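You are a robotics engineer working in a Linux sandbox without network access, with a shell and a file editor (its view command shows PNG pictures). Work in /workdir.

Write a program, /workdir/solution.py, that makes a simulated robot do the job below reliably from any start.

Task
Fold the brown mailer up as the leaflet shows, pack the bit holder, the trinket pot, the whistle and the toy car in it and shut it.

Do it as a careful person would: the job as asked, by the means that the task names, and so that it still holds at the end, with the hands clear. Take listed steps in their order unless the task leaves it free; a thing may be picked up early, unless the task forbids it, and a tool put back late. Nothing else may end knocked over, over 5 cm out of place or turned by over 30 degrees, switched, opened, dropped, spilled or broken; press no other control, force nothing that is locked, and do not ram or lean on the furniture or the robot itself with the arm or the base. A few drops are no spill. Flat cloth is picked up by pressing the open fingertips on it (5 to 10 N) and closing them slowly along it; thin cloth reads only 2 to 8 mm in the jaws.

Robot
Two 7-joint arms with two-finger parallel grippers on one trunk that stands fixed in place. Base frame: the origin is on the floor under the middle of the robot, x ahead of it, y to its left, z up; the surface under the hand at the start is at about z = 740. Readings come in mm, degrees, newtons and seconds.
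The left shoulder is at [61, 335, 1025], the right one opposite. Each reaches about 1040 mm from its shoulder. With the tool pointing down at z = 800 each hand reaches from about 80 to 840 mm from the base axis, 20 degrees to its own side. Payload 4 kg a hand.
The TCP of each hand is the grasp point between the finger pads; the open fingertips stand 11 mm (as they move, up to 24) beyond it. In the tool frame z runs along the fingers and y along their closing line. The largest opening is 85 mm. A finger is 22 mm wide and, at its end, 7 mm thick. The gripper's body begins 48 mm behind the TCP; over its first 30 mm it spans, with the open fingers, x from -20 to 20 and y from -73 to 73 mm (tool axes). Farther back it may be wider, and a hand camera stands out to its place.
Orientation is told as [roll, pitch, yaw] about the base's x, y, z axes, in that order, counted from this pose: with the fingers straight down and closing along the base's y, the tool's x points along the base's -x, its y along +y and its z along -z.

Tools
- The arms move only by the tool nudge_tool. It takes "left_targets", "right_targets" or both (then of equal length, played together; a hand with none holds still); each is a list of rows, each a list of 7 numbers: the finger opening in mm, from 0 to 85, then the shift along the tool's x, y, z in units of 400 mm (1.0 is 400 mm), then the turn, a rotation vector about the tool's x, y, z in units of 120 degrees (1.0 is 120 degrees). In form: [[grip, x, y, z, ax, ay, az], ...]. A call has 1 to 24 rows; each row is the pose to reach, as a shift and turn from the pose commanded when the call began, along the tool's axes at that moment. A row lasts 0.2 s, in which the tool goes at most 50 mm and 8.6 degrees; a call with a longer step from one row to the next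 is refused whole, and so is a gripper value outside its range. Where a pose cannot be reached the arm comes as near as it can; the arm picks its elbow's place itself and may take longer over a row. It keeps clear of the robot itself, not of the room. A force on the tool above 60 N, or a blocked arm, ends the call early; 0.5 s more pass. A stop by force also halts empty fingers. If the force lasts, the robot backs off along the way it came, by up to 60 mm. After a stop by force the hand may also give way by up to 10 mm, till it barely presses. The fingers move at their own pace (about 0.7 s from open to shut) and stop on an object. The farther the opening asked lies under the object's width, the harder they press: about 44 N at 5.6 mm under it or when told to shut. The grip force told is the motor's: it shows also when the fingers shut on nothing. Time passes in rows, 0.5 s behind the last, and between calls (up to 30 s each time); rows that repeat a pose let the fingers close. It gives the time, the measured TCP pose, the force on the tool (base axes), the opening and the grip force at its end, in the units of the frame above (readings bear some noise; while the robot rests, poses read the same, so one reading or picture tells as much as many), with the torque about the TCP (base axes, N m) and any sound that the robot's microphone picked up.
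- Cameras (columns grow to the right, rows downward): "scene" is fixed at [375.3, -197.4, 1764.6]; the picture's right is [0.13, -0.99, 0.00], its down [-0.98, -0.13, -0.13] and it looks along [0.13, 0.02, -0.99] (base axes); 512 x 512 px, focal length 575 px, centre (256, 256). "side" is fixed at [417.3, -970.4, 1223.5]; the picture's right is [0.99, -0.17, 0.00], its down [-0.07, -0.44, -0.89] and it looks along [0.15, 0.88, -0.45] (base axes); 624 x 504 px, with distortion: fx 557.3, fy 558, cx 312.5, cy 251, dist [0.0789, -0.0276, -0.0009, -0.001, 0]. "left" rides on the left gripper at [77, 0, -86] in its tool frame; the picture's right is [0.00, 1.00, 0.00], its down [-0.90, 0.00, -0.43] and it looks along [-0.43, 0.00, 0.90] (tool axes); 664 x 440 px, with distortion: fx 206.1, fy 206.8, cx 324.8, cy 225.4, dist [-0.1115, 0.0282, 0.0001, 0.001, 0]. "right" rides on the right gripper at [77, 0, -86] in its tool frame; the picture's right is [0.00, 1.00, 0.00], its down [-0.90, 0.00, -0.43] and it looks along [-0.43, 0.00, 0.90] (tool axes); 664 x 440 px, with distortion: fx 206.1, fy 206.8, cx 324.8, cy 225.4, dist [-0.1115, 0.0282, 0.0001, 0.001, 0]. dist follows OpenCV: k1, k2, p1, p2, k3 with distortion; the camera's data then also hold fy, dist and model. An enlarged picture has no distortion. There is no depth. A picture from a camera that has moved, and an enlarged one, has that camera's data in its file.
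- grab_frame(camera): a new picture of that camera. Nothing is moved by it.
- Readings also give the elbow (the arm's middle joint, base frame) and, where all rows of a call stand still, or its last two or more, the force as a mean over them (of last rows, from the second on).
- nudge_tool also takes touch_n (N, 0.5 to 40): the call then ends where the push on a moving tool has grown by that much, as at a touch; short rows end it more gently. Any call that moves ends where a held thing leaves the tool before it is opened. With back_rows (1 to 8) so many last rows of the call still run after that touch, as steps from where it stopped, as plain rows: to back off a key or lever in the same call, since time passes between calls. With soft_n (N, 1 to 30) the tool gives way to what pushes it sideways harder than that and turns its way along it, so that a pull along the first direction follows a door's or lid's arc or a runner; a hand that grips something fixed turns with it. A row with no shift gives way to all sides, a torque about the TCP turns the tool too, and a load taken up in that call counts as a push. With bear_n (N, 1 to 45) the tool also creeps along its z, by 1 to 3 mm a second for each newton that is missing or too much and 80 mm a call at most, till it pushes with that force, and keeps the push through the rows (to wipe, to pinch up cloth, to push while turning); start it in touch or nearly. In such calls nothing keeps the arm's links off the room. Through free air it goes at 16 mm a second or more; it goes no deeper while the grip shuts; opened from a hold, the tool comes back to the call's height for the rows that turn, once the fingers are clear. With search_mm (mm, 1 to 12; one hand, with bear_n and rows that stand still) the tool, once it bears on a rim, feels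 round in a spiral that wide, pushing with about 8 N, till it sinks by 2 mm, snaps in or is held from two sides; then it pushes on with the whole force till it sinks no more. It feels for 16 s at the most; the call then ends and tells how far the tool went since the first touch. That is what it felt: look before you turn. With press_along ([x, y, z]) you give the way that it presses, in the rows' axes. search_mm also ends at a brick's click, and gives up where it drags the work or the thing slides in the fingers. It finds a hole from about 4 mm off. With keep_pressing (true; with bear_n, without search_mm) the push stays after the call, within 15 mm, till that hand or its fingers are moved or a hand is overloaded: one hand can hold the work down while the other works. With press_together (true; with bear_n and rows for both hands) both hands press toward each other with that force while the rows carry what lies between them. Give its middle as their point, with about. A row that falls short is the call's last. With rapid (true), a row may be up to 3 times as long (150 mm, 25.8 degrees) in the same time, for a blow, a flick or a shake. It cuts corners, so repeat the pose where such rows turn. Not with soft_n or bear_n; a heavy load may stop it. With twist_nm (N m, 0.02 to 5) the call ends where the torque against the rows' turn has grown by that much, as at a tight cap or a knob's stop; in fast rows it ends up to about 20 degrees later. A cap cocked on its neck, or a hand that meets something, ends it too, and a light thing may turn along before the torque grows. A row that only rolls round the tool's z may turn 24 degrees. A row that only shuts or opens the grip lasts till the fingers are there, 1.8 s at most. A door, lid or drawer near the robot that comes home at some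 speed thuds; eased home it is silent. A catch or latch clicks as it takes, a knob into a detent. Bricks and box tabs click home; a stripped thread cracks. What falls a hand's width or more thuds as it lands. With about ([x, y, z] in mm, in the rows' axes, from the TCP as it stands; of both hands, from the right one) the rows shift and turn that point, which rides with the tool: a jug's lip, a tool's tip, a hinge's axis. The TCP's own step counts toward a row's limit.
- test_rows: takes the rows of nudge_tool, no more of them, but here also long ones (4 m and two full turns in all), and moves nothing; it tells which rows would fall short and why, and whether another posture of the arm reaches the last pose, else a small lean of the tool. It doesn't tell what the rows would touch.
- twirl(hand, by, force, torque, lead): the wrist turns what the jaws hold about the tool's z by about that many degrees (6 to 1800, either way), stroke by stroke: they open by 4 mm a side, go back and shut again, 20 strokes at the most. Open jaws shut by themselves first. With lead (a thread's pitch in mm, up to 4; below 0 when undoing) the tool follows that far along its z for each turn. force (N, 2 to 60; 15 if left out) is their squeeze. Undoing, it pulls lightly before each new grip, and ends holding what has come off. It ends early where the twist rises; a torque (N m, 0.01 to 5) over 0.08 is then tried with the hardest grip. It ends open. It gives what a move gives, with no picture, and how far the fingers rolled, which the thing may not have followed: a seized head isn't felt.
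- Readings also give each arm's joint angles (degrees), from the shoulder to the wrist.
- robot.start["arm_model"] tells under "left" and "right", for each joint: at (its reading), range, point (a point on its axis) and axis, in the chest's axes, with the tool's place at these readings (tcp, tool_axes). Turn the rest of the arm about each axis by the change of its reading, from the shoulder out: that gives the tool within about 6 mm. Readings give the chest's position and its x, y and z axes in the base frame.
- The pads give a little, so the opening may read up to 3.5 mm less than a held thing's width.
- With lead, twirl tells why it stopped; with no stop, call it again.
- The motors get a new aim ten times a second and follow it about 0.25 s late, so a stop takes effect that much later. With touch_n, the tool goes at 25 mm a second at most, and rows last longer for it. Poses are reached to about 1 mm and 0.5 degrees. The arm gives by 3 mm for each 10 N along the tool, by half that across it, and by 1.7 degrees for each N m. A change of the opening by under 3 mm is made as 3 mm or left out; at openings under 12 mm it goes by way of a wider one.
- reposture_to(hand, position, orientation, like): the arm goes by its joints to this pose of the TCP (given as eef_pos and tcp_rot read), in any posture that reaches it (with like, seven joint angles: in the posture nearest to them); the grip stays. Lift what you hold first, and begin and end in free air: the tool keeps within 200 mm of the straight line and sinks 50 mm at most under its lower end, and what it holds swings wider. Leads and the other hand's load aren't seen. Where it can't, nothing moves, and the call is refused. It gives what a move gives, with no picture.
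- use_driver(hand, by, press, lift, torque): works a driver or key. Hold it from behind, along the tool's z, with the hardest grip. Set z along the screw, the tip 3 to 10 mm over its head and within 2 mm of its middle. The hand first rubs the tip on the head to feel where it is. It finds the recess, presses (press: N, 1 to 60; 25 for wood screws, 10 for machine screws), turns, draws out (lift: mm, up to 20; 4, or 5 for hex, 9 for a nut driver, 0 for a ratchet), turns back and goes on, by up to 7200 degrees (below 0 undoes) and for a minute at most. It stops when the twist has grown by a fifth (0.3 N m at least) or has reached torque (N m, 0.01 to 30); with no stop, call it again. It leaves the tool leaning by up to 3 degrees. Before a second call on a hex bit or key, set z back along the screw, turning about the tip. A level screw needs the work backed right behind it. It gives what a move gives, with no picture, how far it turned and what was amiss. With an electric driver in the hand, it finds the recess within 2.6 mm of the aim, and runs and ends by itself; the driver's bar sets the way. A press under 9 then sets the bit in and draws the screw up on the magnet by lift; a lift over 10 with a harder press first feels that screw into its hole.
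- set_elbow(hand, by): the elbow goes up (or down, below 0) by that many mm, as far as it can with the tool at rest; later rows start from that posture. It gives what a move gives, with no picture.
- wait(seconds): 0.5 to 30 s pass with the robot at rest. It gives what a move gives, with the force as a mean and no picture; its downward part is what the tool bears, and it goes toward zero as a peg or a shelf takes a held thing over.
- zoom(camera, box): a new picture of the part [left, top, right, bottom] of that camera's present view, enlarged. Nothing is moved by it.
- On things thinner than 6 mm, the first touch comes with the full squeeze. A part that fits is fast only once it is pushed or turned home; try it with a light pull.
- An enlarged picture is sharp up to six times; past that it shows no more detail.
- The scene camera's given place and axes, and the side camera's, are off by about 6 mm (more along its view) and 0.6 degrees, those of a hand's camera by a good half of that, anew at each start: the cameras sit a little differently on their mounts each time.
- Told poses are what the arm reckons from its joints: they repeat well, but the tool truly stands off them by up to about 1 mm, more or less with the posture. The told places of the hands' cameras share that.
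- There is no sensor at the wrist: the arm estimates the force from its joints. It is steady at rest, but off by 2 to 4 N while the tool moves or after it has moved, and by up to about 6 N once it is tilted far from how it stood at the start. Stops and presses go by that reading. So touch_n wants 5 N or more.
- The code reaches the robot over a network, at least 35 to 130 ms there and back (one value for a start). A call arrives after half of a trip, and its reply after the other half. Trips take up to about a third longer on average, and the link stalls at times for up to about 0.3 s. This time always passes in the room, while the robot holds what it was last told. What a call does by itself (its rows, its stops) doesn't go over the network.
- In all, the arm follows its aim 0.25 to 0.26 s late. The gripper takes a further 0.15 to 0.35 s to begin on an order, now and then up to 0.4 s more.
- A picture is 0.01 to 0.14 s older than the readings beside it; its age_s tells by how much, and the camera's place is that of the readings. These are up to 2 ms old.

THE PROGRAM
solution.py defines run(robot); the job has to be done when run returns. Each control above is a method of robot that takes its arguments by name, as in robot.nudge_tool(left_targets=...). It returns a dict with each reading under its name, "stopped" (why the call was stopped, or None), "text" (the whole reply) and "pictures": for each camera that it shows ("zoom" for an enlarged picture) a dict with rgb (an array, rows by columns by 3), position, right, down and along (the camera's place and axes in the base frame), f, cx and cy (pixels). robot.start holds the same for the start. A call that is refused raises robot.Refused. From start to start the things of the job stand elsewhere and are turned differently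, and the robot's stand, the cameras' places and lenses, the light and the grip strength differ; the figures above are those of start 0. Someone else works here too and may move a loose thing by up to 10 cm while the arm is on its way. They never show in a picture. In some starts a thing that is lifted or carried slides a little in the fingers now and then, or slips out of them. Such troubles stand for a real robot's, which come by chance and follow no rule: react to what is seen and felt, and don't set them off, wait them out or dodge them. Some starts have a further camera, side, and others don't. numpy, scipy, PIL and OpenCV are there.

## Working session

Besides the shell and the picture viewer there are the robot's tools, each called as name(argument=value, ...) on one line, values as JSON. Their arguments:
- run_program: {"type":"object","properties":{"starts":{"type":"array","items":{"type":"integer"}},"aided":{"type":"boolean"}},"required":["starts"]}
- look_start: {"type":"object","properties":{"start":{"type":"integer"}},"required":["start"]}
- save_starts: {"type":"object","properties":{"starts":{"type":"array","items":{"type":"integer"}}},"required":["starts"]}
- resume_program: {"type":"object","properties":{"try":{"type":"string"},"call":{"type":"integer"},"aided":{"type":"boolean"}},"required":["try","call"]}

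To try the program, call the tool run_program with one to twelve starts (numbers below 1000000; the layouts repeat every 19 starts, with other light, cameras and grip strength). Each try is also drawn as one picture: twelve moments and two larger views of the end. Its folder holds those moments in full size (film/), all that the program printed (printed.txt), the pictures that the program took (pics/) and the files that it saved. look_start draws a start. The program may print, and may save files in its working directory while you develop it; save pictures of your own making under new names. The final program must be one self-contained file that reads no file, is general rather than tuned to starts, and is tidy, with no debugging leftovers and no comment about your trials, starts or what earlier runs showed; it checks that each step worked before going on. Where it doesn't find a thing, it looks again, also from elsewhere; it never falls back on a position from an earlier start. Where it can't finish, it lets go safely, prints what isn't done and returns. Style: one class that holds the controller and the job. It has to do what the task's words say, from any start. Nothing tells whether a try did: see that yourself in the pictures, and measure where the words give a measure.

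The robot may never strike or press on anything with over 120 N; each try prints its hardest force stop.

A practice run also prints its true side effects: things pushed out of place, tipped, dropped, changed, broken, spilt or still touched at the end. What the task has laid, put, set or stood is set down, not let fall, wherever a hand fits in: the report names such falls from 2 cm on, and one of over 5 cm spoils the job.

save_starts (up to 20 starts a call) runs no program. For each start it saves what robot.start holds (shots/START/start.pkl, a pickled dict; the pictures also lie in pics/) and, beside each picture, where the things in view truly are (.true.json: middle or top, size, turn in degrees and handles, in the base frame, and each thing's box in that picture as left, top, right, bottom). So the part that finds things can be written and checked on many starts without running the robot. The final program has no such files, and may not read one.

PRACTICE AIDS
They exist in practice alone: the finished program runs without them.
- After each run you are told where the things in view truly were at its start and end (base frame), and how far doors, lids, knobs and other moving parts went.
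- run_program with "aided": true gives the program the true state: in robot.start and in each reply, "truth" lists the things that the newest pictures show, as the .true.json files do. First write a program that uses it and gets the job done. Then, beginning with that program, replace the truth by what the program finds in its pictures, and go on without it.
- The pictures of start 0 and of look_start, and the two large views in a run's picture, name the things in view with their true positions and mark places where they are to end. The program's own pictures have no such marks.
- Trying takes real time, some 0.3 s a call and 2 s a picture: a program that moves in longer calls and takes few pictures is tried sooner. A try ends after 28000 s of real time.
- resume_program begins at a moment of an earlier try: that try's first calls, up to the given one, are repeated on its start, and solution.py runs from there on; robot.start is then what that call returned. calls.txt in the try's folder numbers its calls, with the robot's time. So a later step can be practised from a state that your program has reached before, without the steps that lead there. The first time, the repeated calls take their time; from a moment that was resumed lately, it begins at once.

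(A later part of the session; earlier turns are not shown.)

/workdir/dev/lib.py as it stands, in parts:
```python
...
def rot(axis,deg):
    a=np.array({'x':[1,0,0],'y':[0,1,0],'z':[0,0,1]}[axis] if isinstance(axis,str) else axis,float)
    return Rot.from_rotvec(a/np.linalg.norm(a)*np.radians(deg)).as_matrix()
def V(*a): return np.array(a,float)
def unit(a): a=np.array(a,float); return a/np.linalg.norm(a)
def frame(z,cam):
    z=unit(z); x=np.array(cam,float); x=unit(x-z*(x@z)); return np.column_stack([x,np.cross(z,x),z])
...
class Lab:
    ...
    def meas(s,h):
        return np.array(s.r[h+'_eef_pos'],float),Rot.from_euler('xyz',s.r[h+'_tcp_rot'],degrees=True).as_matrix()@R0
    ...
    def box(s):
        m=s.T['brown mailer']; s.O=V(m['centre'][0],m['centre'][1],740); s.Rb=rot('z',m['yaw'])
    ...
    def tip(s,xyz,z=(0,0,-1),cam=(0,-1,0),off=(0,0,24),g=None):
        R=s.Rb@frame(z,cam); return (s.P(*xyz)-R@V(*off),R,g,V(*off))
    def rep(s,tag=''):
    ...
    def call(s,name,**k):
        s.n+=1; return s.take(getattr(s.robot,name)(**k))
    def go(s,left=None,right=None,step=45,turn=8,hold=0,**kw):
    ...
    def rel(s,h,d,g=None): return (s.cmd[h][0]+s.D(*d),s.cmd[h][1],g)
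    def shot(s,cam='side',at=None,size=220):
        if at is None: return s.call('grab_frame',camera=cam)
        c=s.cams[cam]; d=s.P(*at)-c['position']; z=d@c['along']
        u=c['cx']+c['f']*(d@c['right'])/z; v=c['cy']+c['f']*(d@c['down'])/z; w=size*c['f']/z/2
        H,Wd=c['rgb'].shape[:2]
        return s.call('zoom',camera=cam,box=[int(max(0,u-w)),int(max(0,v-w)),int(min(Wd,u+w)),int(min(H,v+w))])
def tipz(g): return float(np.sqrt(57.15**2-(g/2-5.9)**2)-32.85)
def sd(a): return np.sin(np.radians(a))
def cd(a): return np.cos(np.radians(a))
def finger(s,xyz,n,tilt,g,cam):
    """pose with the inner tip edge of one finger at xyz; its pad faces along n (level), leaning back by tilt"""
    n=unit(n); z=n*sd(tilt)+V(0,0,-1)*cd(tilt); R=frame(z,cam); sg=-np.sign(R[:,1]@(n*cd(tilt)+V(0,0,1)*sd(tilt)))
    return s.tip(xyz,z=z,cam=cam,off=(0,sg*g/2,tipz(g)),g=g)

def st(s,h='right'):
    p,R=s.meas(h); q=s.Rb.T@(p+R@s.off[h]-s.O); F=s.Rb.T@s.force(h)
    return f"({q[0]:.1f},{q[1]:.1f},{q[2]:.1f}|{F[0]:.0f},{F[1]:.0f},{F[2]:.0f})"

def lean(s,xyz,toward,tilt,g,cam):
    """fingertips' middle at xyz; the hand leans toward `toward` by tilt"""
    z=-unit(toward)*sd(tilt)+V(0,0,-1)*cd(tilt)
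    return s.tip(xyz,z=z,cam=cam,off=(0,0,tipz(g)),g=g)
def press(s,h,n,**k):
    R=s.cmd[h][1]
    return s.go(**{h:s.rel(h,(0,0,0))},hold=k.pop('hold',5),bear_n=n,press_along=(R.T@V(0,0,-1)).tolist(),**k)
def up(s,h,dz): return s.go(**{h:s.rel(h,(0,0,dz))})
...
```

```bash
cd /workdir && python3 -c "
import pickle,numpy as np,json
np.set_printoptions(precision=1,suppress=True)
for k in (18,):
  s=pickle.load(open(f'shots/{k}/start.pkl','rb'))
  m=s['arm_model']
  for h in m:
    print(h,type(m[h]),list(m[h].keys()) if isinstance(m[h],dict) else '')
    print(json.dumps(m[h])[:1500])
  print({k:v for k,v in s.items() if k not in('pictures','arm_model','text','truth')})
for k in range(19):
  s=pickle.load(open(f'shots/{k}/start.pkl','rb'))
  print(k,s['chest position'],s['left_eef_pos'],s['left_tcp_rot'],s['left_joint angles'][-1],s['right_eef_pos'],s['right_tcp_rot'],s['right_joint angles'])
"
```

```text
left <class 'dict'> ['at', 'range', 'point', 'axis', 'slides', 'tcp', 'tool_axes']
{"at": [2.08, 13.08, -26.04, 86.29, 5.76, 81.98, 151.65], "range": [[-175.0, 175.0], [-126.0, 126.0], [-175.0, 175.0], [2.0, 145.0], [-175.0, 175.0], [-117.0, 117.0], [-175.0, 175.0]], "point": [[60.0, 330.0, -128.4], [60.2, 335.4, 0.0], [108.0, 340.0, 204.9], [152.7, 332.7, 410.5], [331.4, 229.1, 381.9], [423.6, 179.2, 367.1], [423.5, 179.0, 199.7]], "axis": [[0.0, 0.0, -1.0], [0.0363, 0.9993, 0.0], [0.2262, -0.0082, 0.9741], [0.4599, 0.8824, -0.0993], [0.8715, -0.4699, -0.14], [0.4746, 0.8802, 0.0001], [-0.0003, 0.0002, -1.0]], "slides": [false, false, false, false, false, false, false], "tcp": [423.4, 179.1, 57.6], "tool_axes": [[-1.0, -0.0002, 0.0003], [-0.0002, 1.0, 0.0002], [-0.0003, 0.0002, -1.0]]}
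right <class 'dict'> ['at', 'range', 'point', 'axis', 'slides', 'tcp', 'tool_axes']
{"at": [5.24, 22.24, -34.87, 83.68, 12.8, 78.13, 139.33], "range": [[-175.0, 175.0], [-126.0, 126.0], [-175.0, 175.0], [2.0, 145.0], [-175.0, 175.0], [-117.0, 117.0], [-175.0, 175.0]], "point": [[60.0, -330.0, -128.4], [60.5, -335.4, 0.0], [140.4, -334.4, 194.7], [215.8, -322.3, 390.8], [366.5, -184.3, 349.1], [444.9, -116.5, 327.2], [444.7, -116.5, 159.8]], "axis": [[0.0, 0.0, 1.0], [-0.0913, 0.9958, 0.0], [-0.3769, -0.0345, -0.9256], [-0.6019, 0.7687, 0.2164], [-0.7413, -0.6386, 0.2067], [-0.6528, 0.7576, -0.0004], [0.0005, 0.001, 1.0]], "slides": [false, false, false, false, false, false, false], "tcp": [444.6, -116.6, 17.7], "tool_axes": [[-1.0, -0.0014, 0.0005], [-0.0014, 1.0, -0.0009], [-0.0005, -0.001, -1.0]]}
{'stopped': None, 'time_s': 0.0, 'left_eef_pos': [423.4, 179.1, 1082.5], 'left_tcp_rot': [0.0, 0.0, 0.0], 'left_contact_force': [0.5, 0.4, 0.0], 'left_ft_torque': [-0.1, 0.06, 0.01], 'left_width': 85.2, 'left_gripper_force': 0.1, 'left_joint angles': [2.1, 13.1, -26.0, 86.3, 5.8, 82.0, 151.7], 'left_elbow': [153.0, 333.1, 1435.0], 'right_eef_pos': [444.7, -116.5, 1042.5], 'right_tcp_rot': [-0.1, 0.0, 0.1], 'right_contact_force': [0.0, 0.0, -0.1], 'right_ft_torque': [0.0, 0.0, 0.01], 'right_width': 85.2, 'right_gripper_force': 0.1, 'right_joint angles': [5.2, 22.2, -34.9, 83.7, 12.8, 78.1, 139.3], 'right_elbow': [215.9, -321.8, 1416.2], 'chest position': [0.0, 0.1, 1024.8], 'chest axes': [[1.0, 0.0, 0.0], [0.0, 1.0, 0.0], [0.0, 0.0, 1.0]]}
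0 [0.2, -0.0, 1024.8] [529.6, 121.7, 991.8] [0.0, 0.0, 0.0] 148.2 [463.4, -282.9, 1047.2] [0.1, 0.0, 0.1] [-41.4, 36.0, -83.2, 88.6, 35.8, 87.1, 137.8]
1 [-0.1, 0.2, 1024.8] [452.1, 83.1, 1070.7] [0.1, 0.0, 0.0] 140.6 [492.1, -230.5, 1043.0] [0.0, -0.1, 0.0] [-26.1, 32.4, -66.0, 82.6, 29.6, 83.8, 140.4]
2 [-0.0, -0.1, 1024.8] [504.3, 202.6, 983.3] [0.0, 0.0, 0.0] 152.0 [499.7, -213.2, 1013.6] [0.0, 0.0, 0.0] [-18.3, 30.9, -54.0, 84.3, 25.2, 77.6, 142.8]
3 [-0.0, 0.0, 1024.8] [496.9, 218.2, 1032.1] [0.1, 0.1, 0.3] 144.4 [502.4, -207.6, 1012.0] [0.0, 0.0, 0.1] [-18.2, 32.3, -55.9, 83.7, 26.9, 78.1, 141.0]
4 [0.0, 0.0, 1024.8] [505.7, 199.5, 987.8] [0.0, 0.0, 0.1] 151.0 [497.8, -218.6, 1052.9] [0.0, 0.0, 0.0] [-22.5, 32.0, -63.2, 79.4, 28.3, 85.4, 140.8]
5 [0.1, 0.0, 1024.8] [487.9, 239.2, 991.6] [0.0, 0.0, 0.0] 155.6 [442.3, -125.7, 1063.6] [0.1, 0.0, 0.0] [0.7, 21.7, -40.1, 81.7, 13.8, 81.6, 139.1]
6 [-0.2, 0.1, 1024.7] [471.3, 270.2, 1057.6] [0.0, 0.0, -0.1] 150.4 [524.3, -140.0, 1031.6] [0.1, 0.1, 0.2] [-0.1, 32.5, -39.7, 72.3, 20.1, 82.2, 142.4]
7 [-0.1, 0.0, 1024.9] [518.1, 298.3, 1052.8] [0.0, -0.1, 0.0] 153.7 [491.9, -230.9, 1016.9] [0.0, -0.1, 0.0] [-24.6, 31.9, -61.3, 86.1, 28.2, 78.7, 141.4]
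8 [0.1, -0.1, 1024.8] [487.7, 241.3, 989.7] [0.0, -0.1, 0.3] 155.7 [501.9, -209.3, 995.7] [-0.1, -0.1, 0.0] [-18.9, 33.4, -56.6, 86.0, 28.4, 75.9, 139.6]
9 [0.1, -0.1, 1024.9] [491.7, 297.9, 983.2] [0.0, 0.0, 0.0] 159.3 [503.3, -204.9, 1021.4] [0.0, 0.0, 0.0] [-16.1, 30.7, -52.3, 82.2, 24.3, 78.9, 143.0]
10 [-0.0, -0.1, 1024.7] [511.4, 375.3, 1011.8] [0.0, 0.0, 0.1] -143.3 [523.2, -145.5, 1023.1] [0.0, 0.0, 0.1] [0.4, 31.7, -37.0, 74.2, 18.7, 80.1, 143.6]
11 [-0.0, -0.1, 1025.0] [472.7, 268.5, 1023.5] [0.1, 0.0, 0.0] 148.5 [496.8, -220.4, 1061.7] [0.0, -0.1, 0.0] [-22.8, 31.6, -63.6, 78.5, 28.1, 86.6, 141.3]
12 [-0.0, 0.0, 1024.8] [415.5, 197.1, 1076.9] [0.0, 0.0, 0.1] 153.7 [513.3, -178.2, 1010.5] [0.1, -0.1, 0.0] [-10.0, 32.3, -48.1, 80.2, 23.9, 77.9, 141.4]
13 [0.1, -0.1, 1024.9] [486.2, 395.8, 1052.2] [0.0, 0.0, 0.0] -146.5 [450.9, -89.4, 1027.6] [0.0, 0.0, 0.0] [12.5, 24.3, -28.9, 82.2, 11.8, 76.5, 138.0]
14 [0.1, 0.1, 1024.8] [471.2, 271.1, 1003.6] [0.0, -0.1, 0.0] 141.2 [529.2, -125.9, 981.9] [-0.1, 0.0, -0.1] [3.8, 34.7, -34.7, 76.6, 19.7, 74.6, 141.1]
15 [-0.2, 0.1, 1024.9] [528.9, 124.7, 1016.0] [0.0, 0.0, 0.0] 141.8 [525.9, -300.3, 996.4] [0.0, 0.0, 0.0] [-30.3, 35.3, -58.2, 84.1, 30.2, 77.3, 150.3]
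16 [0.0, 0.2, 1024.9] [501.6, 209.2, 1005.5] [0.1, 0.0, 0.0] 145.1 [480.0, -256.6, 999.9] [0.0, 0.0, -0.1] [-25.7, 27.3, -53.4, 91.6, 22.8, 72.6, 148.4]
17 [-0.2, 0.0, 1024.8] [509.2, 189.9, 989.2] [0.0, 0.0, 0.0] 154.9 [493.0, -229.2, 1004.1] [0.0, -0.1, 0.2] [-24.6, 33.0, -61.8, 87.6, 29.6, 77.0, 140.2]
18 [0.0, 0.1, 1024.8] [423.4, 179.1, 1082.5] [0.0, 0.0, 0.0] 151.7 [444.7, -116.5, 1042.5] [-0.1, 0.0, 0.1] [5.2, 22.2, -34.9, 83.7, 12.8, 78.1, 139.3]
```

```bash
cd /workdir && cat > dev/e5.py <<'E'
def run(robot):
    s=Lab(robot); s.box(); s.cams=robot.start['pictures']; s.show='r'
    g=30
    T=lambda y,h,t=5:finger(s,(0,y,h),(0,-1,0),t,g,(-1,0,0))
    s.go(right=T(302,80))
    s.go(left=lean(s,(0,-35,80),(0,-1,0),25,70,(0,-1,0)))
    s.go(left=lean(s,(0,-35,12),(0,-1,0),25,70,(0,-1,0)))
    press(s,'left',25,keep_pressing=True); s.show='lr'; s.rep('press'); s.show='r'
    s.go(right=T(302,8)); s.go(right=[T(302,-0.8),T(290,-0.8)],step=3); s.rep('290')
    s.go(right=T(286,-0.8),step=3); s.rep('286')
    s.go(right=T(283,-0.8),step=3); s.rep('283')
    def A(a):
        r=np.interp(a,[0,20,60],[222,222,207]); return T(61.4+r*cd(a),-0.8+r*sd(a),np.interp(a,[0,30,60],[5,5,15]))
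    a0=0
    for a1 in (6,12,20,30,45,60,80,100):
        s.go(right=[A(a) for a in np.linspace(a0,a1,5)[1:]]); s.rep(f'a{a1}'); a0=a1
    s.shot('side',(0,40,130),450)
    s.go(right=[A(a) for a in range(90,29,-10)]); s.go(right=s.rel('right',(0,10,40))); s.rep('released')
    s.shot('side',(0,40,130),450)
E
cat dev/lib.py dev/e5.py > solution.py
```

```text
(no output)
```

run_program(starts=[6], aided=true)

```text
start 6: the program ran to its end; ended at 29 s after 20 calls; force stops 0; side effects: order box is still touched; picture: runs/021_start6/film.png
truly, at the start (base frame, mm): brown mailer middle [388.0, -100.0, 741.0], turned -89.0 degrees; bit holder middle [373.0, 219.0, 753.0], turned -91.0 degrees; brown mailer inside top [392.0, -100.0, 743.0], turned -89.0 degrees; trinket pot middle [471.0, 197.0, 753.0], turned -84.0 degrees; whistle middle [423.0, 237.0, 752.0], turned -99.0 degrees; toy car middle [532.0, 217.0, 754.0], turned -88.0 degrees; brown mailer lid middle [567.0, -97.0, 741.0], turned to -0.0 degrees (shut 90.0, open 0.0); brown mailer back wall middle [478.0, -99.0, 741.0], turned to -0.0 degrees (shut 90.0, open 0.0); brown mailer right lid wing middle [570.0, -206.0, 741.0], turned to 0.0 degrees (shut 90.0, open 0.0); brown mailer right back ear middle [479.0, -221.0, 741.0], turned to 0.0 degrees (shut 90.0, open 0.0); brown mailer tuck flap middle [652.0, -96.0, 741.0], turned to -0.0 degrees (shut 90.0, open 0.0); order tray middle [447.0, 219.0, 746.0], turned -94.0 degrees; brown mailer left lid wing middle [567.0, 11.0, 741.0], turned to 0.0 degrees (shut 90.0, open 0.0); brown mailer right outer wall middle [389.0, -228.0, 741.0], turned to 0.0 degrees (shut 90.0, open 0.0); brown mailer left back ear middle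 [475.0, 23.0, 741.0], turned to 0.0 degrees (shut 90.0, open 0.0); brown mailer right wall top middle [390.0, -260.0, 741.0], turned to 0.0 degrees (shut 90.0, open 0.0)
truly, at the end (base frame, mm): brown mailer middle [387.0, -101.0, 741.0], turned -89.0 degrees; bit holder middle [373.0, 219.0, 753.0], turned -91.0 degrees; brown mailer inside top [391.0, -101.0, 743.0], turned -89.0 degrees; trinket pot middle [471.0, 197.0, 753.0], turned -84.0 degrees; whistle middle [423.0, 237.0, 752.0], turned -99.0 degrees; toy car middle [532.0, 217.0, 754.0], turned -88.0 degrees; brown mailer front wall middle [297.0, -102.0, 742.0], turned to 0.2 degrees (shut 90.0, open 0.0); brown mailer back wall middle [478.0, -100.0, 741.0], turned to -0.0 degrees (shut 90.0, open 0.0); brown mailer right front ear middle [300.0, -224.0, 742.0], turned to 0.0 degrees (shut 90.0, open 0.0); brown mailer left front ear middle [297.0, 20.0, 742.0], turned to 0.0 degrees (shut 90.0, open 0.0); brown mailer right outer wall middle [389.0, -228.0, 742.0], turned to 0.0 degrees (shut 90.0, open 0.0); brown mailer left outer wall middle [386.0, 27.0, 742.0], turned to 0.0 degrees (shut 90.0, open 0.0); brown mailer tuck flap middle [650.0, -98.0, 768.0], turned to 0.6 degrees (shut 90.0, open 0.0); brown mailer right wall top middle [389.0, -261.0, 742.0], turned to -0.0 degrees (shut 90.0, open 0.0); brown mailer left wall top middle [385.0, 59.0, 742.0], turned to -0.0 degrees (shut 90.0, open 0.0); brown mailer lid middle [566.0, -99.0, 752.0], turned to 10.4 degrees (shut 90.0, open 0.0)
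truly, parts that move: brown mailer lid turns from 90 (shut) to 0 (open) degrees: -0 at the start, -0 to 24.1 on the way, 10.4 at the end; brown mailer back wall turns from 90 (shut) to 0 (open) degrees: -0 at the start, -0 to 10.2 on the way, -0 at the end; brown mailer right lid wing turns from 90 (shut) to 0 (open) degrees: 0 at the start, 0 to 0 on the way, 0 at the end; brown mailer right back ear turns from 90 (shut) to 0 (open) degrees: 0 at the start, 0 to 0 on the way, 0 at the end; brown mailer tuck flap turns from 90 (shut) to 0 (open) degrees: -0 at the start, -0 to 6.2 on the way, 0.6 at the end; brown mailer left lid wing turns from 90 (shut) to 0 (open) degrees: 0 at the start, 0 to 0 on the way, 0 at the end; brown mailer right outer wall turns from 90 (shut) to 0 (open) degrees: 0 at the start, 0 to 0 on the way, 0 at the end; brown mailer left back ear turns from 90 (shut) to 0 (open) degrees: 0 at the start, 0 to 0 on the way, 0 at the end
[4] press box=[388.0, -100.0, 741.0],-89.0,0  | l [1.2, -34.2, 5.9] F=[-6, -4, 26] w=73.2 | r [0.4, 300.7, 80.4] F=[1, 0, 1] w=30.4
[6] 290   | r [-0.2, 289.9, 0.0] F=[0, 1, 2] w=30.4
[7] 286   | r [-0.1, 288.6, 0.8] F=[1, 8, 0] w=31.3
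[8] 283 box=[387.0, -100.0, 741.0],-89.0,0 lid=1 | r [0.2, 288.2, 1.9] F=[1, 10, 0] w=31.6
[9] a6  B=3 lid=4 tuck=1 | r [0.9, 286.3, 24.8] F=[2, 9, 1] w=31.6
[10] a12 box=[387.0, -101.0, 741.0],-89.0,0 B=6 lid=8 tuck=3 | r [0.9, 282.1, 48.5] F=[2, 8, -1] w=31.3
[11] a20  B=10 lid=12 tuck=5 | r [1.0, 272.9, 77.7] F=[2, 6, 1] w=31.3
[12] a30  B=10 lid=24 tuck=6 | r [0.9, 253.9, 110.9] F=[2, 6, 3] w=31.3
[13] a45  lid=10 tuck=1 | r [0.5, 211.4, 149.6] F=[1, 1, 0] w=30.4
[14] a60   | r [-0.2, 164.4, 178.6] F=[1, 0, 2] w=30.4
[15] a80   | r [0.5, 97.1, 202.9] F=[3, 0, 0] w=30.4
[16] a100   | r [0.1, 25.0, 203.0] F=[1, 0, 2] w=30.4
[19] released  lid=10 tuck=1 | r [0.1, 260.1, 149.1] F=[2, 0, 0] w=30.4
```

```bash
cd /workdir && cat > dev/e6.py <<'E'
def run(robot):
    s=Lab(robot); s.box(); s.cams=robot.start['pictures']; s.show='r'
    g=30
    s.go(left=lean(s,(-10,165,80),(-1,0,0),20,0,(0,-1,0)))
    # right wing
    T=lambda x,h,t=12:finger(s,(x,205,h),(-1,0,0),t,g,(0,-1,0))
    s.go(right=T(145,80))
    s.go(left=lean(s,(-30,200,10),(-1,0,0),20,0,(0,-1,0)),right=T(145,8))
    press(s,'left',25,keep_pressing=True)
    s.go(right=[T(145,-0.8),T(126,-0.8)],step=3); s.rep('edge')
    def A(a):
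        r=np.interp(a,[0,30,70],[39,40,36]); return T(87+r*cd(a)+np.interp(a,[30,70],[0,1.5]),-0.8+r*sd(a)+np.interp(a,[30,90],[0,2]))
    a0=0
    for a1 in (30,60,90,128):
        s.go(right=[A(a) for a in np.linspace(a0,a1,7)[1:]]); s.rep(f'a{a1}'); a0=a1
    for w in (0,2,4,8,16,30):
        if w: s.call('wait',seconds=w); s.rep('held')
        s.go(right=[A(a) for a in (110,90,70,55)]); s.rep(f'back {w}')
        s.go(right=[A(a) for a in (70,90,110,128)])
    s.go(right=[A(a) for a in (110,90,70,55)])
    s.go(right=T(120,80))
    # reverse
    C=lambda a,r=36:s.tip((87+r*cd(a)-9*sd(a),205,1.4+r*sd(a)+1.5*cd(a)),g=0)
    s.go(right=s.tip((65,205,80),g=0),hold=3); s.go(right=C(110))
    for A_ in (60,30,3):
        s.go(right=[C(a) for a in np.linspace(100,A_,8)]); s.rep(f'rev {A_}')
        s.go(right=[C(a) for a in np.linspace(A_,100,8)]); s.rep(f'rel')
E
cat dev/lib.py dev/e6.py > solution.py
```

```text
(no output)
```

run_program(starts=[6,25,44], aided=true)

```text
start 6: the program ran to its end; ended at 116 s after 36 calls; force stops 0; side effects: order box lid is still touched; picture: runs/022_start6/film.png
truly, at the start (base frame, mm): brown mailer middle [388.0, -100.0, 741.0], turned -89.0 degrees; bit holder middle [373.0, 219.0, 753.0], turned -91.0 degrees; brown mailer inside top [392.0, -100.0, 743.0], turned -89.0 degrees; trinket pot middle [471.0, 197.0, 753.0], turned -84.0 degrees; whistle middle [423.0, 237.0, 752.0], turned -99.0 degrees; toy car middle [532.0, 217.0, 754.0], turned -88.0 degrees; brown mailer lid middle [567.0, -97.0, 741.0], turned to -0.0 degrees (shut 90.0, open 0.0); brown mailer back wall middle [478.0, -99.0, 741.0], turned to -0.0 degrees (shut 90.0, open 0.0); brown mailer right lid wing middle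 [570.0, -206.0, 741.0], turned to 0.0 degrees (shut 90.0, open 0.0); brown mailer right back ear middle [479.0, -221.0, 741.0], turned to 0.0 degrees (shut 90.0, open 0.0); brown mailer tuck flap middle [652.0, -96.0, 741.0], turned to -0.0 degrees (shut 90.0, open 0.0); order tray middle [447.0, 219.0, 746.0], turned -94.0 degrees; brown mailer left lid wing middle [567.0, 11.0, 741.0], turned to 0.0 degrees (shut 90.0, open 0.0); brown mailer right outer wall middle [389.0, -228.0, 741.0], turned to 0.0 degrees (shut 90.0, open 0.0); brown mailer left back ear middle [475.0, 23.0, 741.0], turned to 0.0 degrees (shut 90.0, open 0.0); brown mailer right wall top middle [390.0, -260.0, 741.0], turned to 0.0 degrees (shut 90.0, open 0.0)
truly, at the end (base frame, mm): brown mailer middle [389.0, -101.0, 742.0], turned -89.0 degrees; bit holder middle [373.0, 219.0, 753.0], turned -91.0 degrees; brown mailer inside top [393.0, -101.0, 743.0], turned -89.0 degrees; trinket pot middle [471.0, 197.0, 753.0], turned -84.0 degrees; whistle middle [423.0, 237.0, 752.0], turned -99.0 degrees; toy car middle [532.0, 217.0, 754.0], turned -88.0 degrees; brown mailer lid middle [568.0, -99.0, 741.0], turned to 0.0 degrees (shut 90.0, open 0.0); brown mailer right lid wing middle [571.0, -204.0, 752.0], turned to 28.5 degrees (shut 90.0, open 0.0); brown mailer left lid wing middle [568.0, 10.0, 742.0], turned to 0.1 degrees (shut 90.0, open 0.0); brown mailer tuck flap middle [653.0, -98.0, 742.0], turned to 0.1 degrees (shut 90.0, open 0.0); brown mailer back wall middle [479.0, -100.0, 741.0], turned to -0.0 degrees (shut 90.0, open 0.0); brown mailer right back ear middle [479.0, -222.0, 742.0], turned to 0.0 degrees (shut 90.0, open 0.0); brown mailer left back ear middle [476.0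, 22.0, 742.0], turned to 0.0 degrees (shut 90.0, open 0.0); brown mailer left outer wall middle [387.0, 27.0, 742.0], turned to 0.0 degrees (shut 90.0, open 0.0); brown mailer right outer wall middle [390.0, -228.0, 742.0], turned to -0.0 degrees (shut 90.0, open 0.0); brown mailer right wall top middle [391.0, -261.0, 742.0], turned to -0.0 degrees (shut 90.0, open 0.0)
truly, parts that move: brown mailer lid turns from 90 (shut) to 0 (open) degrees: -0 at the start, -0 to -0 on the way, 0 at the end; brown mailer back wall turns from 90 (shut) to 0 (open) degrees: -0 at the start, -0 to -0 on the way, -0 at the end; brown mailer right lid wing turns from 90 (shut) to 0 (open) degrees: 0 at the start, 0 to 131.5 on the way, 28.5 at the end; brown mailer right back ear turns from 90 (shut) to 0 (open) degrees: 0 at the start, 0 to 0 on the way, 0 at the end; brown mailer tuck flap turns from 90 (shut) to 0 (open) degrees: -0 at the start, -0 to 0.1 on the way, 0.1 at the end; brown mailer left lid wing turns from 90 (shut) to 0 (open) degrees: 0 at the start, 0 to 0.1 on the way, 0.1 at the end; brown mailer right outer wall turns from 90 (shut) to 0 (open) degrees: 0 at the start, 0 to 0 on the way, -0 at the end; brown mailer left back ear turns from 90 (shut) to 0 (open) degrees: 0 at the start, 0 to 0 on the way, 0 at the end
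[5] edge box=[388.0, -101.0, 742.0],-89.0,0  | r [135.3, 204.0, 0.7] F=[12, 1, 4] w=31.3
[6] a30  Rw=23 | r [131.0, 204.1, 19.6] F=[13, 0, 3] w=31.6
[7] a60  Rw=51 | r [116.6, 204.3, 38.5] F=[13, -4, 12] w=31.6
[8] a90  Rw=103 | r [87.7, 204.5, 40.3] F=[2, -1, 6] w=31.6
[9] a128  Rw=131 | r [65.5, 204.6, 31.5] F=[0, 1, 3] w=31.3
[10] back 0  Rw=82 | r [110.1, 204.4, 33.8] F=[1, 1, 4] w=32.9
[12] held  Rw=132 | r [65.6, 204.3, 30.9] F=[0, 2, 3] w=31.3
[13] back 2  Rw=82 | r [109.9, 204.0, 32.8] F=[2, 2, 5] w=32.9
[15] held  Rw=131 | r [66.2, 204.1, 31.3] F=[-1, 2, 1] w=31.6
[16] back 4  Rw=81 | r [111.3, 203.8, 32.4] F=[2, -1, 4] w=32.9
[18] held  Rw=131 | r [66.4, 204.2, 30.7] F=[2, 1, 2] w=31.6
[19] back 8  Rw=82 | r [110.7, 203.9, 32.9] F=[1, -1, 3] w=32.9
[21] held  Rw=131 | r [65.8, 204.6, 31.1] F=[0, 0, 2] w=31.6
[22] back 16  Rw=82 | r [110.4, 204.3, 32.6] F=[1, 1, 4] w=32.9
[24] held  Rw=131 | r [66.4, 204.3, 31.0] F=[0, 2, 3] w=31.3
[25] back 30 box=[389.0, -101.0, 742.0],-89.0,0 Rw=82 | r [110.7, 203.9, 32.6] F=[2, 1, 3] w=32.9
[31] rev 60  Rw=62 | r [97.5, 204.4, 34.0] F=[1, 1, 0] w=0.0
[32] rel  Rw=62 | r [71.7, 204.6, 36.9] F=[1, 2, 0] w=0.0
[33] rev 30  Rw=32 | r [114.5, 204.5, 21.4] F=[0, 2, 0] w=0.0
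[34] rel  Rw=57 | r [71.7, 204.6, 37.5] F=[1, 2, 2] w=0.0
[35] rev 3  Rw=4 | r [122.6, 204.2, 4.9] F=[1, 1, 1] w=0.0
[36] rel  Rw=28 | r [71.9, 204.7, 37.1] F=[2, 1, 2] w=0.0

start 25: the program ran to its end; ended at 3 s after 1 calls; force stops 0; side effects: none; picture: runs/022_start25/film.png
truly, at the start (base frame, mm): brown mailer middle [388.0, -100.0, 741.0], turned -89.0 degrees; bit holder middle [373.0, 219.0, 753.0], turned -91.0 degrees; brown mailer inside top [392.0, -100.0, 743.0], turned -89.0 degrees; trinket pot middle [471.0, 197.0, 753.0], turned -84.0 degrees; whistle middle [423.0, 237.0, 752.0], turned -99.0 degrees; toy car middle [532.0, 217.0, 754.0], turned -88.0 degrees; brown mailer lid middle [567.0, -98.0, 741.0], turned to -0.0 degrees (shut 90.0, open 0.0); brown mailer back wall middle [478.0, -99.0, 741.0], turned to -0.0 degrees (shut 90.0, open 0.0); brown mailer left lid wing middle [567.0, 11.0, 741.0], turned to 0.0 degrees (shut 90.0, open 0.0); brown mailer tuck flap middle [652.0, -96.0, 741.0], turned to -0.0 degrees (shut 90.0, open 0.0); brown mailer left back ear middle [475.0, 23.0, 741.0], turned to 0.0 degrees (shut 90.0, open 0.0); brown mailer right lid wing middle [570.0, -206.0, 741.0], turned to 0.0 degrees (shut 90.0, open 0.0); brown mailer right back ear middle [479.0, -221.0, 741.0], turned to 0.0 degrees (shut 90.0, open 0.0); brown mailer left outer wall middle [386.0, 27.0, 741.0], turned to 0.0 degrees (shut 90.0, open 0.0); brown mailer left wall top middle [385.0, 60.0, 741.0], turned to 0.0 degrees (shut 90.0, open 0.0); brown mailer right outer wall middle [389.0, -228.0, 741.0], turned to 0.0 degrees (shut 90.0, open 0.0)
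truly, at the end (base frame, mm): brown mailer middle [388.0, -100.0, 741.0], turned -89.0 degrees; bit holder middle [373.0, 219.0, 753.0], turned -91.0 degrees; brown mailer inside top [392.0, -100.0, 743.0], turned -89.0 degrees; trinket pot middle [471.0, 197.0, 753.0], turned -84.0 degrees; whistle middle [423.0, 237.0, 752.0], turned -99.0 degrees; toy car middle [532.0, 217.0, 754.0], turned -88.0 degrees; brown mailer left lid wing middle [567.0, 11.0, 741.0], turned to 0.0 degrees (shut 90.0, open 0.0); brown mailer lid middle [567.0, -98.0, 741.0], turned to -0.0 degrees (shut 90.0, open 0.0); brown mailer left back ear middle [475.0, 23.0, 741.0], turned to 0.0 degrees (shut 90.0, open 0.0); brown mailer back wall middle [478.0, -99.0, 741.0], turned to -0.0 degrees (shut 90.0, open 0.0); brown mailer tuck flap middle [652.0, -96.0, 741.0], turned to -0.0 degrees (shut 90.0, open 0.0); brown mailer left outer wall middle [386.0, 27.0, 741.0], turned to 0.0 degrees (shut 90.0, open 0.0); brown mailer right lid wing middle [570.0, -206.0, 741.0], turned to 0.0 degrees (shut 90.0, open 0.0); brown mailer left wall top middle [385.0, 60.0, 741.0], turned to 0.0 degrees (shut 90.0, open 0.0); brown mailer left inner wall middle [385.0, 91.0, 741.0], turned to 0.0 degrees (shut 90.0, open 0.0); brown mailer right back ear middle [479.0, -221.0, 741.0], turned to 0.0 degrees (shut 90.0, open 0.0)
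truly, parts that move: brown mailer lid turns from 90 (shut) to 0 (open) degrees: -0 at the start, -0 to -0 on the way, -0 at the end; brown mailer back wall turns from 90 (shut) to 0 (open) degrees: -0 at the start, -0 to -0 on the way, -0 at the end; brown mailer left lid wing turns from 90 (shut) to 0 (open) degrees: 0 at the start, 0 to 0 on the way, 0 at the end; brown mailer tuck flap turns from 90 (shut) to 0 (open) degrees: -0 at the start, -0 to -0 on the way, -0 at the end; brown mailer left back ear turns from 90 (shut) to 0 (open) degrees: 0 at the start, 0 to 0 on the way, 0 at the end; brown mailer right lid wing turns from 90 (shut) to 0 (open) degrees: 0 at the start, 0 to 0 on the way, 0 at the end; brown mailer right back ear turns from 90 (shut) to 0 (open) degrees: 0 at the start, 0 to 0 on the way, 0 at the end; brown mailer left outer wall turns from 90 (shut) to 0 (open) degrees: 0 at the start, 0 to 0 on the way, 0 at the end
SHORT 1 ['left hand out of reach, approached as far as the arm can: row 11 (row 11: the arm would meet the other arm; short by 16.0 mm and 1.0 degrees)']

start 44: the program ran to its end; ended at 117 s after 36 calls; force stops 0; side effects: order box lid is still touched; picture: runs/022_start44/film.png
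truly, at the start (base frame, mm): brown mailer middle [388.0, -100.0, 741.0], turned -89.0 degrees; bit holder middle [373.0, 219.0, 753.0], turned -91.0 degrees; brown mailer inside top [392.0, -100.0, 743.0], turned -89.0 degrees; trinket pot middle [471.0, 197.0, 753.0], turned -84.0 degrees; whistle middle [423.0, 237.0, 752.0], turned -99.0 degrees; toy car middle [532.0, 217.0, 754.0], turned -88.0 degrees; brown mailer lid middle [567.0, -98.0, 741.0], turned to -0.0 degrees (shut 90.0, open 0.0); brown mailer back wall middle [478.0, -99.0, 741.0], turned to -0.0 degrees (shut 90.0, open 0.0); brown mailer right lid wing middle [570.0, -206.0, 741.0], turned to 0.0 degrees (shut 90.0, open 0.0); brown mailer right back ear middle [479.0, -221.0, 741.0], turned to 0.0 degrees (shut 90.0, open 0.0); brown mailer tuck flap middle [652.0, -96.0, 741.0], turned to -0.0 degrees (shut 90.0, open 0.0); brown mailer left lid wing middle [567.0, 11.0, 741.0], turned to 0.0 degrees (shut 90.0, open 0.0); brown mailer left back ear middle [475.0, 23.0, 741.0], turned to 0.0 degrees (shut 90.0, open 0.0); brown mailer right outer wall middle [389.0, -228.0, 741.0], turned to 0.0 degrees (shut 90.0, open 0.0); brown mailer right wall top middle [390.0, -260.0, 741.0], turned to 0.0 degrees (shut 90.0, open 0.0); brown mailer right inner wall middle [390.0, -292.0, 741.0], turned to 0.0 degrees (shut 90.0, open 0.0)
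truly, at the end (base frame, mm): brown mailer middle [389.0, -101.0, 742.0], turned -89.0 degrees; bit holder middle [373.0, 219.0, 753.0], turned -91.0 degrees; brown mailer inside top [393.0, -101.0, 743.0], turned -89.0 degrees; trinket pot middle [471.0, 197.0, 753.0], turned -84.0 degrees; whistle middle [423.0, 237.0, 752.0], turned -99.0 degrees; toy car middle [532.0, 217.0, 754.0], turned -88.0 degrees; brown mailer lid middle [568.0, -98.0, 741.0], turned to 0.0 degrees (shut 90.0, open 0.0); brown mailer right lid wing middle [571.0, -204.0, 751.0], turned to 27.5 degrees (shut 90.0, open 0.0); brown mailer left lid wing middle [568.0, 10.0, 742.0], turned to 0.1 degrees (shut 90.0, open 0.0); brown mailer tuck flap middle [653.0, -97.0, 742.0], turned to 0.1 degrees (shut 90.0, open 0.0); brown mailer back wall middle [479.0, -100.0, 741.0], turned to -0.0 degrees (shut 90.0, open 0.0); brown mailer right back ear middle [479.0, -222.0, 742.0], turned to 0.0 degrees (shut 90.0, open 0.0); brown mailer left back ear middle [476.0, 23.0, 742.0], turned to 0.0 degrees (shut 90.0, open 0.0); brown mailer right outer wall middle [390.0, -228.0, 742.0], turned to -0.0 degrees (shut 90.0, open 0.0); brown mailer left outer wall middle [387.0, 27.0, 742.0], turned to 0.0 degrees (shut 90.0, open 0.0); brown mailer right wall top middle [391.0, -261.0, 742.0], turned to -0.0 degrees (shut 90.0, open 0.0)
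truly, parts that move: brown mailer lid turns from 90 (shut) to 0 (open) degrees: -0 at the start, -0 to -0 on the way, 0 at the end; brown mailer back wall turns from 90 (shut) to 0 (open) degrees: -0 at the start, -0 to -0 on the way, -0 at the end; brown mailer right lid wing turns from 90 (shut) to 0 (open) degrees: 0 at the start, 0 to 131.4 on the way, 27.5 at the end; brown mailer right back ear turns from 90 (shut) to 0 (open) degrees: 0 at the start, 0 to 0 on the way, 0 at the end; brown mailer tuck flap turns from 90 (shut) to 0 (open) degrees: -0 at the start, -0 to 0.1 on the way, 0.1 at the end; brown mailer left lid wing turns from 90 (shut) to 0 (open) degrees: 0 at the start, 0 to 0.1 on the way, 0.1 at the end; brown mailer left back ear turns from 90 (shut) to 0 (open) degrees: 0 at the start, 0 to 0 on the way, 0 at the end; brown mailer right outer wall turns from 90 (shut) to 0 (open) degrees: 0 at the start, 0 to 0 on the way, -0 at the end
[5] edge box=[388.0, -101.0, 742.0],-89.0,0  | r [135.4, 205.6, 1.0] F=[11, -2, 4] w=31.7
[6] a30  Rw=22 | r [131.6, 205.4, 19.3] F=[12, -2, 0] w=31.7
[7] a60  Rw=51 | r [116.6, 205.4, 38.6] F=[14, -4, 11] w=31.9
[8] a90  Rw=103 | r [88.1, 205.5, 40.6] F=[1, 0, 4] w=31.9
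[9] a128  Rw=131 | r [64.7, 205.8, 31.8] F=[-1, 1, 4] w=31.7
[10] back 0  Rw=83 | r [109.1, 205.5, 33.0] F=[1, 1, 3] w=33.1
[12] held  Rw=131 | r [65.4, 204.9, 30.8] F=[-1, -1, 4] w=31.9
[13] back 2  Rw=82 | r [109.3, 204.8, 32.6] F=[-1, 0, 3] w=33.6
[15] held  Rw=131 | r [64.9, 204.8, 31.1] F=[0, 0, 3] w=31.9
[16] back 4  Rw=82 | r [109.5, 204.4, 32.1] F=[0, -1, 3] w=33.6
[18] held  Rw=130 | r [65.6, 204.8, 31.1] F=[0, 0, 3] w=31.9
[19] back 8  Rw=81 | r [109.5, 204.8, 32.3] F=[-1, 0, 4] w=33.6
[21] held  Rw=130 | r [65.8, 205.1, 30.9] F=[1, 0, 3] w=31.9
[22] back 16  Rw=81 | r [109.2, 204.8, 32.9] F=[0, 0, 4] w=33.6
[24] held box=[389.0, -101.0, 742.0],-89.0,0 Rw=130 | r [65.3, 204.9, 31.1] F=[-2, 0, 3] w=31.9
[25] back 30  Rw=80 | r [110.2, 204.8, 32.4] F=[0, -1, 5] w=33.6
[31] rev 60  Rw=62 | r [96.9, 205.5, 33.5] F=[0, 0, 1] w=0.0
[32] rel  Rw=62 | r [71.4, 205.3, 36.4] F=[0, -2, 0] w=0.0
[33] rev 30  Rw=31 | r [114.0, 205.4, 20.8] F=[-1, -1, -1] w=0.0
[34] rel  Rw=56 | r [70.7, 205.3, 36.7] F=[2, 0, 1] w=0.0
[35] rev 3  Rw=3 | r [122.9, 205.4, 4.8] F=[0, 1, 2] w=0.0
[36] rel  Rw=28 | r [71.0, 205.1, 36.3] F=[2, -1, 0] w=0.0
```

```bash
cd /workdir && cat >> dev/lib.py <<'E'

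OUT={'left':V(-1,0,0),'right':V(1,0,0)}; Z=V(0,0,1); SG={'left':-1,'right':1}; OTHER={'left':'right','right':'left'}
def sync(s,*hs):
    for h in hs: s.cmd[h]=s.meas(h)
def spin(s,**d):
    n=int(np.ceil(max(abs(v) for v in d.values())/23))
    W={h:[(s.cmd[h][0],rot('z',v*i/n)@s.cmd[h][1]) for i in range(1,n+1)] for h,v in d.items()}
    for a in range(0,n,6): s.go(**{h:w[a:a+6] for h,w in W.items()},turn=24,rapid=True)
def pusher(s,h,xyz,n,tilt=0,g=0,cam=None):
    cam=OUT[h] if cam is None else cam
    n=unit(n); z=n*sd(tilt)-Z*cd(tilt); m=frame(z,cam).T@n
    off=(11*np.sign(m[0]),0,tipz(g)) if abs(m[0])>abs(m[1]) else (0,-np.sign(m[1])*g/2,tipz(g)) if g else (0,np.sign(m[1])*7,tipz(0))
    return s.tip(xyz,z=z,cam=cam,off=off,g=g)
def holder(s,h,x,y,z,t=20,g=30): return lean(s,(x,y,z+11*sd(t)),OUT[h],t,g,OUT[h])
def hold(s,h,x,y,t=20,g=30,n=25,hi=75,**other):
    s.go(**{h:holder(s,h,x,y,hi,t,g)},**other); sync(s,h); s.go(**{h:holder(s,h,x,y,5,t,g)}); press(s,h,n,keep_pressing=True)
def letgo(s,h,dz=80):
    up(s,h,dz); sync(s,h)
def lift(s,h,H,u,L,g,pre=6,tilt=0,top=50,log=''):
    H=V(*H,0); u=V(*u,0); T=lambda d,z:pusher(s,h,H+u*d+Z*z,-u,tilt,g)
    s.go(**{h:[T(L+9,60),T(L+9,8)]}); s.go(**{h:[T(L+9,-0.8),T(L-pre,-0.8)]},step=4); log+=' edge'+st(s,h)
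    s.go(**{h:[T((L-pre)*cd(a),-0.8+(L-pre+2)*sd(a)) for a in np.linspace(0,top,10)[1:]]}); s.rep(log+' lifted'+st(s,h))
    s.go(**{h:[T((L+8)*cd(top),(L+8)*sd(top)),T(L+8,L*sd(top)),T(L+6,2)]})
def arc(s,h,H,u,L,a,ov,g,tilt=0):
    H=V(*H,0); u=V(*u,0)
    if a<90-tilt: d,z=L*cd(a)+1.4*sd(a)-ov*sd(tilt),1.4+L*sd(a)-1.4*cd(a)-ov*cd(tilt)
    else: d,z=(L-ov)*cd(a)+1.4*sd(a),1.4+(L-ov)*sd(a)-1.4*cd(a)
    return pusher(s,h,H+u*d+Z*max(z,2),-u,tilt,g)
def sweep(s,h,H,u,L,g,a0,a1,ov=13,tilt=0):
    s.go(**{h:[arc(s,h,H,u,L,a,ov,g,tilt) for a in np.linspace(a0,a1,int(abs(a1-a0)/9)+2)]})
def park(s):
    s.go(left=(V(430,230,1000),s.cmd['left'][1]),right=(V(430,-330,1000),s.cmd['right'][1]))
    spin(s,left=270,right=-270); sync(s,'left','right'); print(s.r['left_joint angles'],s.r['right_joint angles'])
E
cat > dev/e6.py <<'E'
def run(robot):
    s=Lab(robot); s.box(); s.cams=robot.start['pictures']; s.show=''
    park(s)
    def flap(h,H,u,L,g,waits,**k):
        lift(s,h,H,u,L,g,**k); s.rep('rel'); sweep(s,h,H,u,L,g,15,131); s.rep('over'+st(s,h))
        for i,w in enumerate(waits):
            if i: sweep(s,h,H,u,L,g,45,131)
            if w: s.call('wait',seconds=w)
            sweep(s,h,H,u,L,g,131,45); s.rep(f'back {w}')
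        up(s,h,70)
    hold(s,'left',-20,185,20,40); flap('right',(86,205),(1,0),49,0,[0,5,10,30])
    flap('right',(45,239),(0,1),50,30,[8],tilt=2)
    letgo(s,'left'); s.box(); s.go(left=holder(s,'left',-150,205,90,0,0)); hold(s,'right',20,175,20,40); flap('left',(-86,205),(-1,0),49,0,[8])
    letgo(s,'right'); s.box(); s.go(right=holder(s,'right',100,-60,100,0,30))
    hold(s,'left',-15,30,30,30,n=30); flap('right',(35,-61.4),(0,-1),58,30,[0,10,30],tilt=2,pre=9)
    letgo(s,'left'); s.shot('side',(0,40,60),500)
E
cat dev/lib.py dev/e6.py > solution.py
```

```text
(no output)
```

run_program(starts=[6], aided=true)

```text
start 6: the program ran to its end; ended at 224 s after 66 calls; force stops 0; side effects: none; picture: runs/023_start6/film.png
truly, at the start (base frame, mm): brown mailer middle [388.0, -100.0, 741.0], turned -89.0 degrees; bit holder middle [373.0, 219.0, 753.0], turned -91.0 degrees; brown mailer inside top [392.0, -100.0, 743.0], turned -89.0 degrees; trinket pot middle [471.0, 197.0, 753.0], turned -84.0 degrees; whistle middle [423.0, 237.0, 752.0], turned -99.0 degrees; toy car middle [532.0, 217.0, 754.0], turned -88.0 degrees; brown mailer lid middle [567.0, -97.0, 741.0], turned to -0.0 degrees (shut 90.0, open 0.0); brown mailer back wall middle [478.0, -99.0, 741.0], turned to -0.0 degrees (shut 90.0, open 0.0); brown mailer right lid wing middle [570.0, -206.0, 741.0], turned to 0.0 degrees (shut 90.0, open 0.0); brown mailer right back ear middle [479.0, -221.0, 741.0], turned to 0.0 degrees (shut 90.0, open 0.0); brown mailer tuck flap middle [652.0, -96.0, 741.0], turned to -0.0 degrees (shut 90.0, open 0.0); order tray middle [447.0, 219.0, 746.0], turned -94.0 degrees; brown mailer left lid wing middle [567.0, 11.0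, 741.0], turned to 0.0 degrees (shut 90.0, open 0.0); brown mailer right outer wall middle [389.0, -228.0, 741.0], turned to 0.0 degrees (shut 90.0, open 0.0); brown mailer left back ear middle [475.0, 23.0, 741.0], turned to 0.0 degrees (shut 90.0, open 0.0); brown mailer right wall top middle [390.0, -260.0, 741.0], turned to 0.0 degrees (shut 90.0, open 0.0)
truly, at the end (base frame, mm): brown mailer middle [388.0, -101.0, 741.0], turned -89.0 degrees; bit holder middle [373.0, 219.0, 753.0], turned -91.0 degrees; brown mailer inside top [392.0, -101.0, 743.0], turned -89.0 degrees; trinket pot middle [471.0, 197.0, 753.0], turned -84.0 degrees; whistle middle [423.0, 237.0, 752.0], turned -99.0 degrees; toy car middle [532.0, 217.0, 754.0], turned -88.0 degrees; brown mailer back wall middle [479.0, -99.0, 742.0], turned to 0.0 degrees (shut 90.0, open 0.0); brown mailer front wall middle [298.0, -102.0, 742.0], turned to 0.0 degrees (shut 90.0, open 0.0); brown mailer left outer wall middle [386.0, 27.0, 742.0], turned to 0.0 degrees (shut 90.0, open 0.0); brown mailer right front ear middle [300.0, -224.0, 742.0], turned to 0.0 degrees (shut 90.0, open 0.0); brown mailer left back ear middle [475.0, 23.0, 742.0], turned to 0.0 degrees (shut 90.0, open 0.0); brown mailer left wall top middle [386.0, 59.0, 742.0], turned to -0.0 degrees (shut 90.0, open 0.0); brown mailer right outer wall middle [390.0, -228.0, 742.0], turned to 0.0 degrees (shut 90.0, open 0.0); brown mailer lid middle [567.0, -98.0, 742.0], turned to -0.0 degrees (shut 90.0, open 0.0); brown mailer left front ear middle [297.0, 20.0, 742.0], turned to 0.0 degrees (shut 90.0, open 0.0); brown mailer right back ear middle [479.0, -222.0, 742.0], turned to 0.0 degrees (shut 90.0, open 0.0)
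truly, parts that move: brown mailer lid turns from 90 (shut) to 0 (open) degrees: -0 at the start, -0 to -0 on the way, -0 at the end; brown mailer back wall turns from 90 (shut) to 0 (open) degrees: -0 at the start, -0 to -0 on the way, 0 at the end; brown mailer right lid wing turns from 90 (shut) to 0 (open) degrees: 0 at the start, 0 to 133.4 on the way, 79 at the end; brown mailer right back ear turns from 90 (shut) to 0 (open) degrees: 0 at the start, 0 to 0.1 on the way, 0 at the end; brown mailer tuck flap turns from 90 (shut) to 0 (open) degrees: -0 at the start, -0 to 0.1 on the way, 0 at the end; brown mailer left lid wing turns from 90 (shut) to 0 (open) degrees: 0 at the start, 0 to 0.1 on the way, 0.1 at the end; brown mailer right outer wall turns from 90 (shut) to 0 (open) degrees: 0 at the start, 0 to 0 on the way, 0 at the end; brown mailer left back ear turns from 90 (shut) to 0 (open) degrees: 0 at the start, 0 to 0 on the way, 0 at the end
[70.6, 46.3, 102.8, 102.2, -45.0, 90.4, -53.1] [56.2, 48.5, 107.1, 104.4, -45.7, 92.6, -34.2]
[9]  edge(136.2,204.4,-0.6|13,0,-0) lifted(119.1,204.1,37.0|10,-2,5) box=[388.0, -100.0, 742.0],-89.0,0 Rw=49
[10] rel  Rw=20
[11] over(61.8,203.8,29.8|3,2,2)  Rw=133
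[12] back 0  Rw=67
[15] back 5  Rw=77
[18] back 10  Rw=79
[21] back 30  Rw=79
[25]  edge(43.8,284.9,2.4|1,4,6) lifted(44.0,266.6,33.3|2,1,-1)  Rw=79
[26] rel  Rw=79
[27] over(43.6,215.2,29.8|1,1,1)  Rw=79
[29] back 8  Rw=79
[39]  edge(-135.0,204.5,-0.1|-9,-2,3) lifted(-112.9,204.7,33.7|-1,-1,0) box=[387.0, -100.0, 742.0],-89.0,0 Rw=79
[40] rel  Rw=79
[41] over(-62.0,204.6,29.7|-2,-0,0)  Rw=79
[43] back 8  Rw=79
[53]  edge(34.6,-111.9,2.4|1,-3,6) lifted(34.4,-93.1,40.2|-1,1,-0) box=[388.0, -100.0, 741.0],-89.0,0 
[54] rel  
[55] over(34.7,-32.7,37.0|2,1,-0)  
[56] back 0  
[59] back 10 box=[388.0, -101.0, 741.0],-89.0,0 
[62] back 30
```

```bash
cd /workdir && python3 - <<'E'
s=open('dev/lib.py').read()
old=s[s.index("def lift(s,"):s.index("def arc(s,")]
new='''def lift(s,h,H,u,L,g,pre=8,tilt=0,top=42,log='',z0=-2.5):
    H=V(*H,0); u=V(*u,0); T=lambda d,z:pusher(s,h,H+u*d+Z*z,-u,tilt,g)
    s.go(**{h:[T(L+7,60),T(L+7,8)]}); sync(s,h); s.go(**{h:[T(L+7,z0)]},step=4); log+=' down'+st(s,h); s.go(**{h:[T(L-pre,z0)]},step=4); log+=' edge'+st(s,h)
    s.go(**{h:[T((L-pre)*cd(a),-0.5+(L-pre+2)*sd(a)) for a in np.linspace(0,top,6)[1:]]}); s.rep(log+' lifted'+st(s,h))
    s.go(**{h:[T((L+8)*cd(top),(L+8)*sd(top)),T(L+8,L*sd(top)),T(L+6,2)]})
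'''
open('dev/lib.py','w').write(s.replace(old,new))
E
cat > dev/e6.py <<'E'
def run(robot):
    s=Lab(robot); s.box(); s.cams=robot.start['pictures']; s.show=''
    park(s)
    def flap(h,H,u,L,g,**k):
        lift(s,h,H,u,L,g,**k); up(s,h,70)
    hold(s,'left',-20,185,20,40); flap('right',(86,205),(1,0),49,0)
    flap('right',(45,239),(0,1),50,50,tilt=6)
    letgo(s,'left'); s.box(); s.go(left=holder(s,'left',-150,205,90,0,0)); hold(s,'right',20,175,20,40); flap('left',(-86,205),(-1,0),49,0)
    letgo(s,'right'); s.box(); hold(s,'right',-60,0,20,60); flap('left',(-156,0),(-1,0),62.5,0)
    letgo(s,'right'); s.box(); s.go(right=holder(s,'right',100,-60,100,0,30))
    hold(s,'left',-15,30,30,30,n=30); flap('right',(35,-61.4),(0,-1),58,50,tilt=6,pre=11)
    flap('right',(156,0),(1,0),62.5,0)
    letgo(s,'left'); s.rep()
E
cat dev/lib.py dev/e6.py > solution.py
```

```text
(no output)
```

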